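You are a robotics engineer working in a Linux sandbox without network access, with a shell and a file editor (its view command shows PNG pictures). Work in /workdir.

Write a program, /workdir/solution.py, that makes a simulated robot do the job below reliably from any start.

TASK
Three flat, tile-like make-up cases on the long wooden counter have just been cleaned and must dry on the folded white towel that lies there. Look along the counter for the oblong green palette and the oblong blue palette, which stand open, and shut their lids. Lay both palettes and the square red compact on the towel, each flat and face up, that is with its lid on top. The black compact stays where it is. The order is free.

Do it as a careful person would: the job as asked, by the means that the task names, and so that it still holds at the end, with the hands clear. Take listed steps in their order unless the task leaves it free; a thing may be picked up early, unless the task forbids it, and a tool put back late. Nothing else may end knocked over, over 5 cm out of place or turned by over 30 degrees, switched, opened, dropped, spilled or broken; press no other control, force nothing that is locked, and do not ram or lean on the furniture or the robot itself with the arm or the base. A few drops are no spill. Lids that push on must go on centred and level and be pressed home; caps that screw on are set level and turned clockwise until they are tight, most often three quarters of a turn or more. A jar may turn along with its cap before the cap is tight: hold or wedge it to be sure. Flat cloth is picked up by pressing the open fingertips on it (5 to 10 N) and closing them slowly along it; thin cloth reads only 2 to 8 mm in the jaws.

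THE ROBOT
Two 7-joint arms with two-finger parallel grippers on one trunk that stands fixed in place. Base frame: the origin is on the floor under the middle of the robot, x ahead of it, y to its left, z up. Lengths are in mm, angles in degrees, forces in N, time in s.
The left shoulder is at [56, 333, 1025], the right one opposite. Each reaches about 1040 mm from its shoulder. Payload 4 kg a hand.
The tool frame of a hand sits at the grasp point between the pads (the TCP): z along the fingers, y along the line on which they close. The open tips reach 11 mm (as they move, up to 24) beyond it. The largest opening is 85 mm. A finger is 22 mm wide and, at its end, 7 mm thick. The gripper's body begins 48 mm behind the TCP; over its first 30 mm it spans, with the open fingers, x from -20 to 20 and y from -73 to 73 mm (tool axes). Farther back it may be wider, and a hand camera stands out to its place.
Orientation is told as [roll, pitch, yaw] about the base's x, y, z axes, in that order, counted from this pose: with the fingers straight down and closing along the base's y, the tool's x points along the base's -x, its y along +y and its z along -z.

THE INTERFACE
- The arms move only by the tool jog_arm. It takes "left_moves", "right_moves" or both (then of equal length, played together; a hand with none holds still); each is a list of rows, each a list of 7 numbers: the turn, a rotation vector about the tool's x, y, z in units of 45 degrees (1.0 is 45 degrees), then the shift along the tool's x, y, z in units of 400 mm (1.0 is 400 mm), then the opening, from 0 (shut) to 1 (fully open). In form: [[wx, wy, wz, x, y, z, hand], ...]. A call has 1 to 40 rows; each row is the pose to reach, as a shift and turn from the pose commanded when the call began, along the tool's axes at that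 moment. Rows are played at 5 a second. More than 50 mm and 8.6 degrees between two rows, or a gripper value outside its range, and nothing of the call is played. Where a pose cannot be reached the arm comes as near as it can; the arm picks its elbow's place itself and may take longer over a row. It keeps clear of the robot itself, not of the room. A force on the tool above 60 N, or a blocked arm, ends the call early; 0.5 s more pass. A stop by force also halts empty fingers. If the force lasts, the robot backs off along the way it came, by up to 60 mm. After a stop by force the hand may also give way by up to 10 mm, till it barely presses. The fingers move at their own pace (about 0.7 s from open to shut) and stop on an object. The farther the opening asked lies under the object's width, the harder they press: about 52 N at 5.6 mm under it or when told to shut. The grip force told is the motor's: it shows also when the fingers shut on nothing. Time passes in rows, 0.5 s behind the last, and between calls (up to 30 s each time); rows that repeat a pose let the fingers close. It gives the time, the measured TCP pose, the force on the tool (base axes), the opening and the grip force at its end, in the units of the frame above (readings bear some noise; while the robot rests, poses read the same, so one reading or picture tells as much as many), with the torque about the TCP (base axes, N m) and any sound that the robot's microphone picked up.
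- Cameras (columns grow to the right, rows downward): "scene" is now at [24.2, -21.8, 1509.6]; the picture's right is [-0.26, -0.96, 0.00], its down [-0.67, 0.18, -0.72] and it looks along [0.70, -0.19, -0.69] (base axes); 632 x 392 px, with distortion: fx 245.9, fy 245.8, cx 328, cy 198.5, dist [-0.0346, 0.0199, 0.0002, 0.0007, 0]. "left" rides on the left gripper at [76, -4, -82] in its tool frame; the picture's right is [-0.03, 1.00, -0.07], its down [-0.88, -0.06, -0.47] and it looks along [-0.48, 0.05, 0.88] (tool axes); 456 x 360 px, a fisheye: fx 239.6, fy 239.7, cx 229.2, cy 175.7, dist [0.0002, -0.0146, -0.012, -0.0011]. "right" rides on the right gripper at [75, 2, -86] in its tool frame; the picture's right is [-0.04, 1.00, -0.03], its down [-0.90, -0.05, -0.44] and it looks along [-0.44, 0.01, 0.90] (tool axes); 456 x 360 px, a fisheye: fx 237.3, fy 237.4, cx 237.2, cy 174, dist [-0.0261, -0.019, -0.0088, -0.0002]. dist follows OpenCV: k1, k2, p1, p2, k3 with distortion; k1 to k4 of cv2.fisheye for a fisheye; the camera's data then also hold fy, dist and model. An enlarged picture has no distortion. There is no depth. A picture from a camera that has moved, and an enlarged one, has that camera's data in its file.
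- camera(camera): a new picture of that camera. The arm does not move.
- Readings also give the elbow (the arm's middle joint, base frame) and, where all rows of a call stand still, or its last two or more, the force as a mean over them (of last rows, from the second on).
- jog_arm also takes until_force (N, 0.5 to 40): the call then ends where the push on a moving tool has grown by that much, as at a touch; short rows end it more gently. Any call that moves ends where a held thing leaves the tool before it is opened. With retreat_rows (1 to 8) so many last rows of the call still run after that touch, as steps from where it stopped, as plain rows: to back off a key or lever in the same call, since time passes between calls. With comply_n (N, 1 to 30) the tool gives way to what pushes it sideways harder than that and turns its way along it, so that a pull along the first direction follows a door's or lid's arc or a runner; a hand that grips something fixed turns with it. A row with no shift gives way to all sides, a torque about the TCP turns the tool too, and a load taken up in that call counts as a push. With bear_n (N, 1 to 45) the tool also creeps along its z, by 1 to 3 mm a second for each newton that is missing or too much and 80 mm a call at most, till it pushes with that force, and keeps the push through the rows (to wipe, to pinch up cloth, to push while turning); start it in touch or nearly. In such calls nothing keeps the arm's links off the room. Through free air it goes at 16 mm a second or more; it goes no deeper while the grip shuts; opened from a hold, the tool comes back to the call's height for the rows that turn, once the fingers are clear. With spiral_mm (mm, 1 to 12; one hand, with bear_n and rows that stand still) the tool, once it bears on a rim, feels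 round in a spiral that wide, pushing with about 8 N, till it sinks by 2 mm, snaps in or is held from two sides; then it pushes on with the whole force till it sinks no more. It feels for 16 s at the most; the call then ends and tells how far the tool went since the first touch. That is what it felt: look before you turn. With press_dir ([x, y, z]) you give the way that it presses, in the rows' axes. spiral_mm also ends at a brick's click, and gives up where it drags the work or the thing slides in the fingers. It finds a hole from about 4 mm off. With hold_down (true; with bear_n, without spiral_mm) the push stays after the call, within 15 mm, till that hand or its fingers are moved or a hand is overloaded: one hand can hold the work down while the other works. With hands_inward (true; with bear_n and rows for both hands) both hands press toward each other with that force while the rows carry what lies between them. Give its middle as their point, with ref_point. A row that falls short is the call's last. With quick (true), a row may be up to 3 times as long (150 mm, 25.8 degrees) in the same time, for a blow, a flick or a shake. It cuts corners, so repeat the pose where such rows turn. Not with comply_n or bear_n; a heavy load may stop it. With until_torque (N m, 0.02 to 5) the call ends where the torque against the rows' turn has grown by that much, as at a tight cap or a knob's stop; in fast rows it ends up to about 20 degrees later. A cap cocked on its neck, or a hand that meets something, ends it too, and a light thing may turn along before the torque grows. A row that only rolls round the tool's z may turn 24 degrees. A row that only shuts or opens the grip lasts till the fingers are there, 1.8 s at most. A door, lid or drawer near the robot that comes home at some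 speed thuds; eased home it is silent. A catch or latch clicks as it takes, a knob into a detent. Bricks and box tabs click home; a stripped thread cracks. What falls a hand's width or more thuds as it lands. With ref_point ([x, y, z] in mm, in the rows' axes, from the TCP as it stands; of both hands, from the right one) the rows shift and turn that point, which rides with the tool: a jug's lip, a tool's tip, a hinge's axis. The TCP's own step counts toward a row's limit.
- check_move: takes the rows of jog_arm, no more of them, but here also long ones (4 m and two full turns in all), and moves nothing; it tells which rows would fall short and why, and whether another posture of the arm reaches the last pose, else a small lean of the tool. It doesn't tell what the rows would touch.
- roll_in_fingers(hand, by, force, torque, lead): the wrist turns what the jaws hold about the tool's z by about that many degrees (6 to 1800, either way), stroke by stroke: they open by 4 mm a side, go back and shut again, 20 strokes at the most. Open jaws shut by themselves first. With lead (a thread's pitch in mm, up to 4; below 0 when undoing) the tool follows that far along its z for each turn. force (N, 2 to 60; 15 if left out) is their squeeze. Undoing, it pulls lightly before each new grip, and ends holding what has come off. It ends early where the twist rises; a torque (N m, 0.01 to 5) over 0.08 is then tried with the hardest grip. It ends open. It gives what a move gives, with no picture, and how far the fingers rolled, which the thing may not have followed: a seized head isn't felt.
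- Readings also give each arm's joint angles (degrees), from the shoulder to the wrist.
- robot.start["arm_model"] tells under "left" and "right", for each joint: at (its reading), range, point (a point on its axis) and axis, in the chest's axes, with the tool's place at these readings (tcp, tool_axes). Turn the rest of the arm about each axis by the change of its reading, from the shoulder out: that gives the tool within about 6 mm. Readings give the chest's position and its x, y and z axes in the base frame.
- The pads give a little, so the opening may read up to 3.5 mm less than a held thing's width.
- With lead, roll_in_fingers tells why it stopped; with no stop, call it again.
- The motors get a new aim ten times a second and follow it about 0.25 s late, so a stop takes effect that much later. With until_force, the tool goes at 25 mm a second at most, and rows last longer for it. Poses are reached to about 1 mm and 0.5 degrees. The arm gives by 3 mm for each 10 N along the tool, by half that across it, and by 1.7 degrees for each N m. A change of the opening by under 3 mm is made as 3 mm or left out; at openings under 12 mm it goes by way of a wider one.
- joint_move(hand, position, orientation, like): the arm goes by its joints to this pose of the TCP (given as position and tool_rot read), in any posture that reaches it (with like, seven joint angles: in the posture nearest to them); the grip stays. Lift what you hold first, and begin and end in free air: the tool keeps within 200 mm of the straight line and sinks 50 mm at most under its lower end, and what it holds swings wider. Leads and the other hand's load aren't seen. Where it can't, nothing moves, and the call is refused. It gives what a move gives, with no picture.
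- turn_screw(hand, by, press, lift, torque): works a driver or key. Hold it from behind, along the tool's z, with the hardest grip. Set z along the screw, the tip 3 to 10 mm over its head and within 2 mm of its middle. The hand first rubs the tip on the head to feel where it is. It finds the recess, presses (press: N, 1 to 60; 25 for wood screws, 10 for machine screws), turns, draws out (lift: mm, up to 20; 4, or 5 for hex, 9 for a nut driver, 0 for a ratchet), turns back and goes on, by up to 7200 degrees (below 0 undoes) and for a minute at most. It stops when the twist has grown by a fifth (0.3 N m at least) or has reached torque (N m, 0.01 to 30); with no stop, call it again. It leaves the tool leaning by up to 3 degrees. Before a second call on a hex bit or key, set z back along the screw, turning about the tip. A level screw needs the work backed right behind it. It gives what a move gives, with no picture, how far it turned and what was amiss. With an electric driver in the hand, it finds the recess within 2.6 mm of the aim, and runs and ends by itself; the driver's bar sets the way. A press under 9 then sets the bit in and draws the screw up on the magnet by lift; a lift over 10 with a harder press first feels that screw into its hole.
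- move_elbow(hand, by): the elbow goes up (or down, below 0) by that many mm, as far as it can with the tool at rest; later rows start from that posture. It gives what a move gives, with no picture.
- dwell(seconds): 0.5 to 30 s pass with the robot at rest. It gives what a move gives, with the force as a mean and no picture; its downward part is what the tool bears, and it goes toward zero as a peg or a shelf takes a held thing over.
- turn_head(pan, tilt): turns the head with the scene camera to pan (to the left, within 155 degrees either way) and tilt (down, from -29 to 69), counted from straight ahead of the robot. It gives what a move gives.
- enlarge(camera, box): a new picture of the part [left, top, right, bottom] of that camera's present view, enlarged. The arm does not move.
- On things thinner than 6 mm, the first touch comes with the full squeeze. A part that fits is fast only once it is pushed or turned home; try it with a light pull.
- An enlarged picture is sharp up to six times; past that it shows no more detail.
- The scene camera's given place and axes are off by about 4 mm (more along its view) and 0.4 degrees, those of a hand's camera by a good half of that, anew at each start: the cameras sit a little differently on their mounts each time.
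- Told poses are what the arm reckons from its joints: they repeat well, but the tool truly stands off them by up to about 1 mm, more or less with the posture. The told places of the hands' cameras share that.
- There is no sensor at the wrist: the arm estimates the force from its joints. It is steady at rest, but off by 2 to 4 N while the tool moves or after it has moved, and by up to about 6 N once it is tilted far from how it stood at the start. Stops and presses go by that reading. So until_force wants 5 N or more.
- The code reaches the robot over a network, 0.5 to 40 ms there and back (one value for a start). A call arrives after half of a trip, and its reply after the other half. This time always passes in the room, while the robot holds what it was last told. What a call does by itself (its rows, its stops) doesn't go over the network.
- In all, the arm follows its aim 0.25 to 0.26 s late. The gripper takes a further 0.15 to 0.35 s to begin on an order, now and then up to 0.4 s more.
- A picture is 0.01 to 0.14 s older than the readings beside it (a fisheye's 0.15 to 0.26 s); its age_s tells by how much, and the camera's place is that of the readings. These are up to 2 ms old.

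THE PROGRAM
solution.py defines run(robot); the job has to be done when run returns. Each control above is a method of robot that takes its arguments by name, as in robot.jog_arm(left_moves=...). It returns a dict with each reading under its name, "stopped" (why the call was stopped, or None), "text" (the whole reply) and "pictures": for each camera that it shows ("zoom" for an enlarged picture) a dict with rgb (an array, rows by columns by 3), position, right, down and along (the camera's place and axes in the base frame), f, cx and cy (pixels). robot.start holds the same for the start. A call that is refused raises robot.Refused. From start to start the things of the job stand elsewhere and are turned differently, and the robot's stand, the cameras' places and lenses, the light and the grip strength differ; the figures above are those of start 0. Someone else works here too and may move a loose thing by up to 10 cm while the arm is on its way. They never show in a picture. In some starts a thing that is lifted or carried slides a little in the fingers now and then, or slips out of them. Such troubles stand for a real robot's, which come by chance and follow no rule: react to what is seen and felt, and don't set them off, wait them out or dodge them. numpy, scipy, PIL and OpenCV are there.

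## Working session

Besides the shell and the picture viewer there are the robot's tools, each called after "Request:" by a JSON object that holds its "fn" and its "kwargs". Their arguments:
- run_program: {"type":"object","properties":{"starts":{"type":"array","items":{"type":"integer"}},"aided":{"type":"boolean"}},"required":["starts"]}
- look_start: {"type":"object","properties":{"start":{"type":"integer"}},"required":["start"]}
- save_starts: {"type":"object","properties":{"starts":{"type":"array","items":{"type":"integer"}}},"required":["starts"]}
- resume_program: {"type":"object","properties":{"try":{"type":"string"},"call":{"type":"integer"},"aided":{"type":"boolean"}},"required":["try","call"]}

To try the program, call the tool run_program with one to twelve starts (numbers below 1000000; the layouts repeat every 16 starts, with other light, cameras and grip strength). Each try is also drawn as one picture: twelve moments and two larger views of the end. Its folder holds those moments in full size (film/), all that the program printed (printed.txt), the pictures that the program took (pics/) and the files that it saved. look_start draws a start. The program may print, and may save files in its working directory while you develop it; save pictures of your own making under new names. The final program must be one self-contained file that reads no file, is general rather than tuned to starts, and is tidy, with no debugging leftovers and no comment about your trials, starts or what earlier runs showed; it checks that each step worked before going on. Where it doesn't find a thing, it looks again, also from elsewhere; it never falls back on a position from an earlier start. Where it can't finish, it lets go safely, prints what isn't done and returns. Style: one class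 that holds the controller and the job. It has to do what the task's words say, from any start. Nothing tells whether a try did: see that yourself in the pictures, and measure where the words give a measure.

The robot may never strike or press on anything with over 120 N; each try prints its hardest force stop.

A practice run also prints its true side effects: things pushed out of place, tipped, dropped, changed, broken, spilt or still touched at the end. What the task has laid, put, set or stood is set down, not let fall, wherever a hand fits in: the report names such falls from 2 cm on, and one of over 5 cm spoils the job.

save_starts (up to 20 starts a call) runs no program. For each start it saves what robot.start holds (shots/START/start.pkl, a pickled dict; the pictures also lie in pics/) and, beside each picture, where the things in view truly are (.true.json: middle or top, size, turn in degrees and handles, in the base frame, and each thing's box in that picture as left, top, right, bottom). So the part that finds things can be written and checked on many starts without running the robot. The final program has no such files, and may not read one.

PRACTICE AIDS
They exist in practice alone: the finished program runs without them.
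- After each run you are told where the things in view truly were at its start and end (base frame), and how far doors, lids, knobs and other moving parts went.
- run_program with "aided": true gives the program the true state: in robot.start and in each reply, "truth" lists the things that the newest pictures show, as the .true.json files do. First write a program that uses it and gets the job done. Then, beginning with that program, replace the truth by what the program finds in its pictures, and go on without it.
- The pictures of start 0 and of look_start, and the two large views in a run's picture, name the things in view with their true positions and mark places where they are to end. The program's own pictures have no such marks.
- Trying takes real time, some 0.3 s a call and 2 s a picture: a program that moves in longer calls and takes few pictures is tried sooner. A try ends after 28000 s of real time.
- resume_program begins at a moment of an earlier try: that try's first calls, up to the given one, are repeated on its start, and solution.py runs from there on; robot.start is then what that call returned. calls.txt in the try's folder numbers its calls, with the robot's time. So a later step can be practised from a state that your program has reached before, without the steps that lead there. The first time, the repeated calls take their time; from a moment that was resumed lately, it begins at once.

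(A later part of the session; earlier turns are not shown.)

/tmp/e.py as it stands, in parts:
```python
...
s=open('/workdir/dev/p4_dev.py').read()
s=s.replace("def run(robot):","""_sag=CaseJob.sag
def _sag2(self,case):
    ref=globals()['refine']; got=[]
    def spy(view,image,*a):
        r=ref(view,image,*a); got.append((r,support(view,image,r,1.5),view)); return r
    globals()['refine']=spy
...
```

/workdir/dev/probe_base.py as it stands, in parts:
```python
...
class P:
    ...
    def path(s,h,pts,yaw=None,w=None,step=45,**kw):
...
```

```bash
cd /workdir && ls runs/026_start933920/film runs/026_start933920/pics | head -40; ls runs/026_start933920/pics | wc -l; ls runs/026_start933920/pics | tail -12; head -20 runs/026_start933920/calls.txt | cut -c1-200
```

```text
runs/026_start933920/film:
00_0s.png
01_20s.png
02_48s.png
03_69s.png
04_93s.png
05_113s.png
06_147s.png
07_172s.png
08_221s.png
09_261s.png
10_327s.png
11_375s.png

runs/026_start933920/pics:
000_left.json
000_left.png
000_right.json
000_right.png
000_scene.json
000_scene.png
007_zoom.json
007_zoom.png
010_zoom.json
010_zoom.png
013_zoom.json
013_zoom.png
017_zoom.json
017_zoom.png
020_zoom.json
020_zoom.png
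027_zoom.json
027_zoom.png
030_zoom.json
030_zoom.png
033_zoom.json
033_zoom.png
037_zoom.json
037_zoom.png
040_zoom.json
110
251_zoom.json
251_zoom.png
258_zoom.json
258_zoom.png
262_zoom.json
262_zoom.png
265_zoom.json
265_zoom.png
269_zoom.json
269_zoom.png
272_zoom.json
272_zoom.png
1 5.7 s joint_move
2 10.6 s joint_move
3 13.4 s jog_arm
4 14.1 s jog_arm
5 14.1 s enlarge
6 15.8 s jog_arm
7 16.5 s jog_arm
8 16.5 s enlarge
9 17.7 s jog_arm
10 18.4 s jog_arm
11 18.4 s enlarge
12 19.9 s jog_arm
13 20.6 s jog_arm
14 20.6 s enlarge
15 23.7 s jog_arm
16 24.4 s jog_arm
17 24.4 s enlarge
18 27.9 s jog_arm
19 28.9 s jog_arm
20 32.3 s jog_arm
```

```bash
cd /workdir && cat > dev/ends.py <<'EOF'
import sys,glob,cv2,numpy as np,os
rows=[]
for d in sorted(glob.glob('/workdir/runs/'+sys.argv[1]+'*')):
    P=sorted(glob.glob(d+'/pics/*_zoom.png'))[-4:]
    ims=[cv2.resize(cv2.imread(p),(240 if i==0 else 150,150),interpolation=cv2.INTER_AREA) for i,p in enumerate(P)]
    r=np.hstack(ims); cv2.putText(r,os.path.basename(d)[9:],(3,14),0,0.5,(0,255,255),2); rows.append(r)
cv2.imwrite('/workdir/v/ends_%s.png'%sys.argv[1],np.vstack([np.hstack(rows[i:i+2]) for i in range(0,len(rows)-1,2)]))
EOF
python3 dev/ends.py 026
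```

```text
(no output)
```

View /workdir/v/ends_026.png

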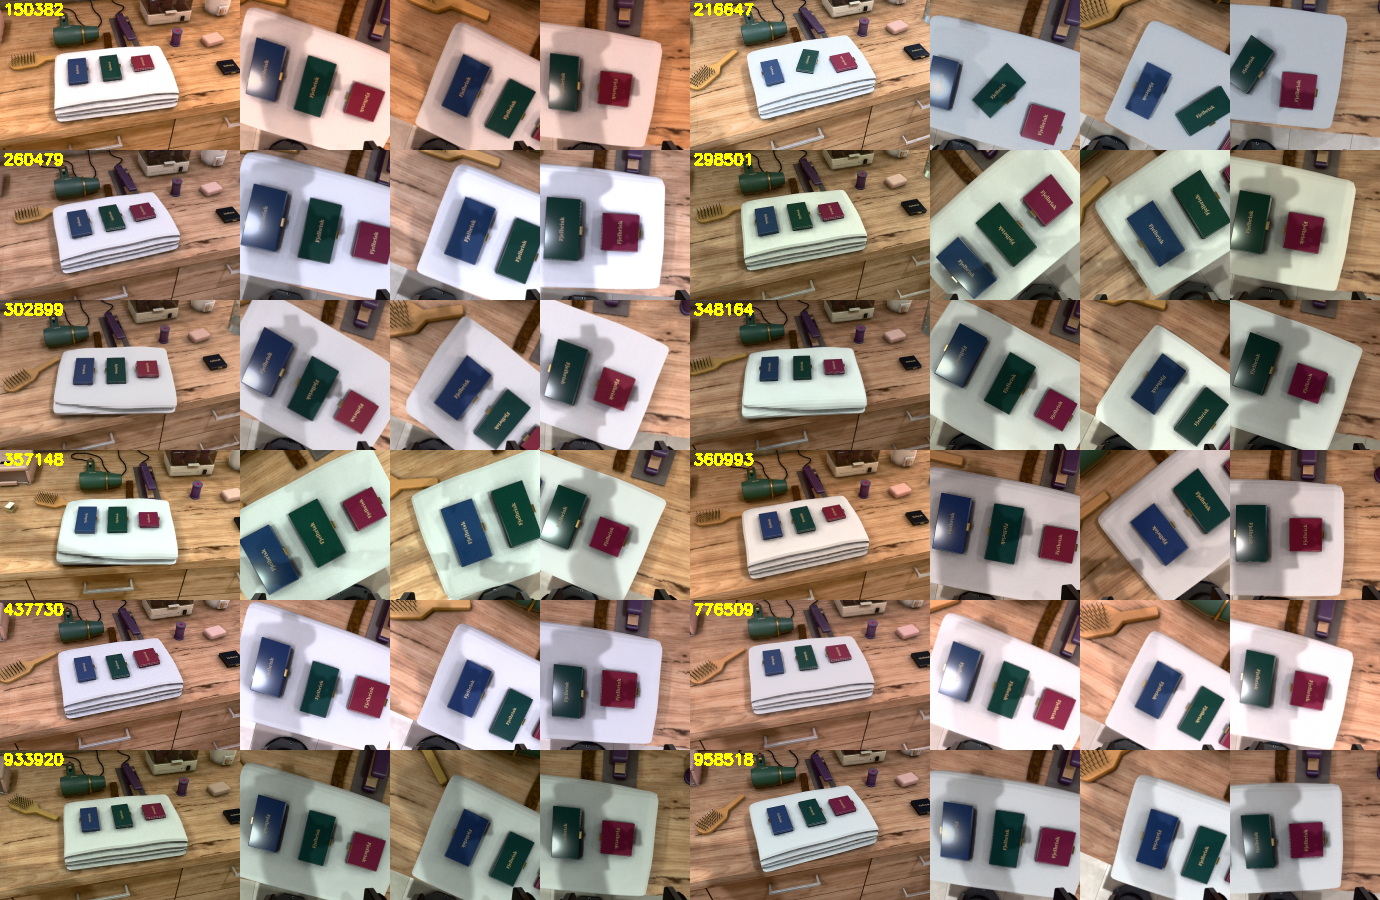

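```bash
cd /workdir && python3 - <<'EOF'
import glob,cv2,numpy as np,os
rows=[]
for r in ('933920','298501'):
    P=sorted(glob.glob(f'runs/026_start{r}/pics/*_zoom.png'))
    sel=P[17:31]
    ims=[]
    for p in sel:
        im=cv2.resize(cv2.imread(p),(200,200),interpolation=cv2.INTER_AREA); cv2.putText(im,r+' '+os.path.basename(p)[:3],(3,14),0,0.5,(0,255,255),2); ims.append(im)
    rows+= [np.hstack(ims[:7]),np.hstack(ims[7:])]
cv2.imwrite('v/setbacks_026.png',np.vstack(rows))
EOF
sed -n 62,105p runs/026_start933920/calls.txt | tr '\n' ';' | cut -c1-2500; echo; sed -n 62,115p runs/026_start298501/calls.txt | tr '\n' ';' | cut -c1-2500
```

```text
62 88.7 s jog_arm;63 93.4 s jog_arm;64 94.6 s jog_arm;65 97.3 s jog_arm;66 98.0 s jog_arm;67 98.0 s enlarge;68 101.1 s jog_arm;69 101.8 s jog_arm;70 101.8 s enlarge;71 107.2 s jog_arm;72 107.9 s jog_arm;73 107.9 s enlarge;74 108.7 s jog_arm;75 111.0 s jog_arm;76 112.9 s jog_arm;77 117.2 s jog_arm;78 118.5 s jog_arm;79 120.2 s jog_arm;80 121.5 s jog_arm;81 125.0 s jog_arm;82 125.7 s jog_arm;83 125.7 s enlarge;84 127.1 s jog_arm;85 129.8 s jog_arm;86 131.5 s jog_arm;87 133.0 s jog_arm;88 135.3 s jog_arm;89 137.6 s jog_arm;90 138.9 s jog_arm;91 141.4 s jog_arm;92 142.1 s jog_arm;93 142.1 s enlarge;94 146.6 s jog_arm;95 147.3 s jog_arm;96 147.3 s enlarge;97 149.1 s jog_arm;98 151.3 s jog_arm;99 152.8 s jog_arm;100 154.3 s jog_arm;101 156.3 s jog_arm;102 157.9 s jog_arm;103 160.3 s jog_arm;104 162.6 s jog_arm;105 163.9 s jog_arm;

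62 87.8 s jog_arm;63 87.8 s enlarge;64 93.2 s jog_arm;65 93.9 s jog_arm;66 98.5 s jog_arm;67 99.8 s jog_arm;68 102.9 s jog_arm;69 103.7 s jog_arm;70 103.7 s enlarge;71 108.8 s jog_arm;72 109.5 s jog_arm;73 109.5 s enlarge;74 110.4 s jog_arm;75 112.5 s jog_arm;76 114.4 s jog_arm;77 118.5 s jog_arm;78 119.8 s jog_arm;79 121.5 s jog_arm;80 122.8 s jog_arm;81 126.2 s jog_arm;82 126.9 s jog_arm;83 126.9 s enlarge;84 128.3 s jog_arm;85 131.2 s jog_arm;86 132.9 s jog_arm;87 134.2 s jog_arm;88 136.5 s jog_arm;89 138.8 s jog_arm;90 140.1 s jog_arm;91 142.8 s jog_arm;92 143.5 s jog_arm;93 143.5 s enlarge;94 148.6 s jog_arm;95 149.3 s jog_arm;96 149.3 s enlarge;97 151.3 s jog_arm;98 153.8 s jog_arm;99 155.2 s jog_arm;100 158.0 s jog_arm;101 158.7 s jog_arm;102 158.7 s enlarge;103 161.8 s jog_arm;104 162.5 s jog_arm;105 162.5 s enlarge;106 167.2 s jog_arm;107 167.9 s jog_arm;108 167.9 s enlarge;109 169.7 s jog_arm;110 171.7 s jog_arm;111 173.1 s jog_arm;112 174.6 s jog_arm;113 176.2 s jog_arm;114 177.4 s jog_arm;115 179.7 s jog_arm;
```

View /workdir/v/setbacks_026.png

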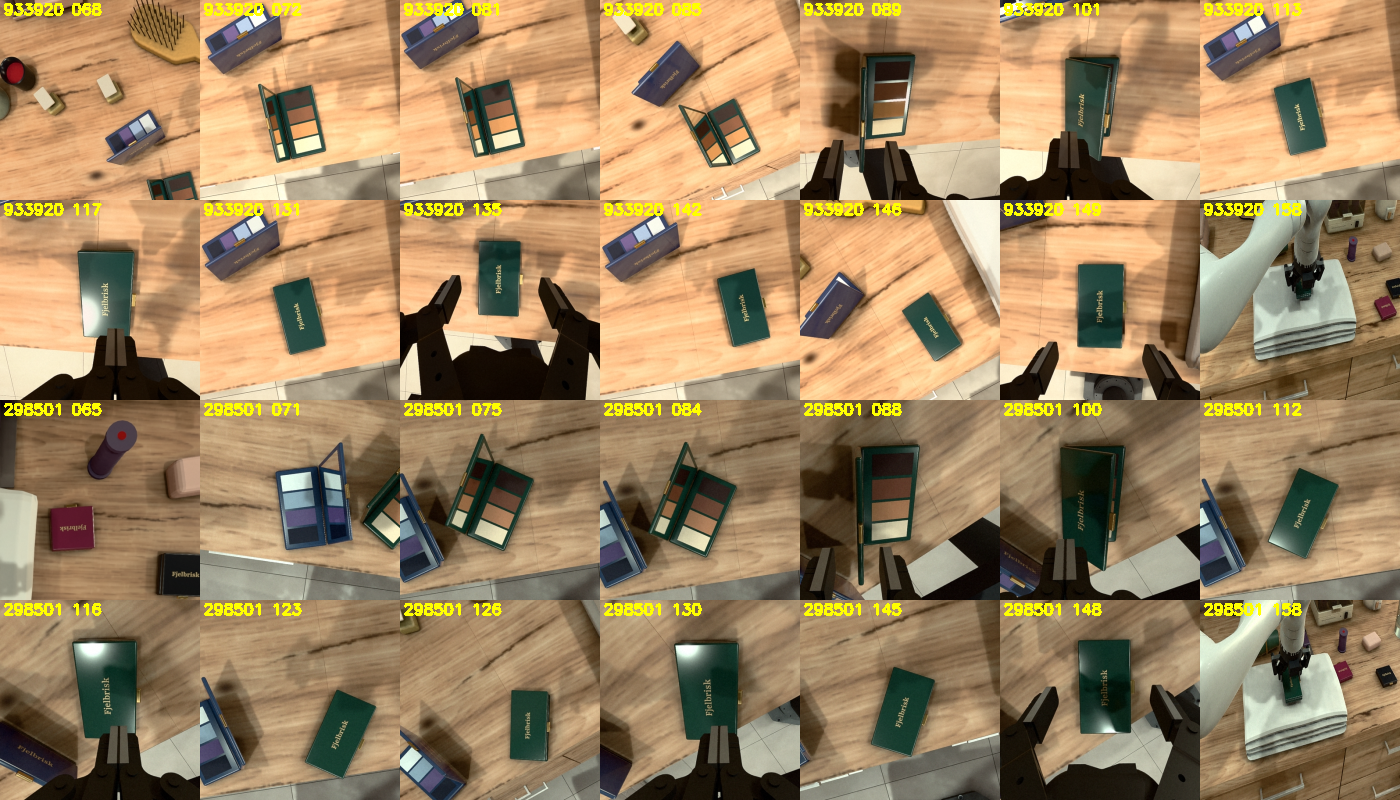

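```bash
cd /workdir && cmp solution.py runs/026_start216647/solution.py && cmp solution.py dev/final_v2.py && echo "solution.py is the tested file"; grep -c "Not done\|Stopped" runs/026*/printed.txt | grep -v ':0' ; cat runs/026*/printed.txt | cut -d: -f2 | cut -c1-45 | sort | uniq -c
```

```text
solution.py is the tested file
      3  it is not where it was
      1  the fingers came down on something
      1  the fingers did not come to rest on the lid
      1  the hand did not arrive (stopped in row 10 (
      1  the hand did not arrive (stopped in row 12 (
      1  the hand did not arrive (stopped in row 13 (
      1  the hand did not arrive (stopped in row 6 (r
```

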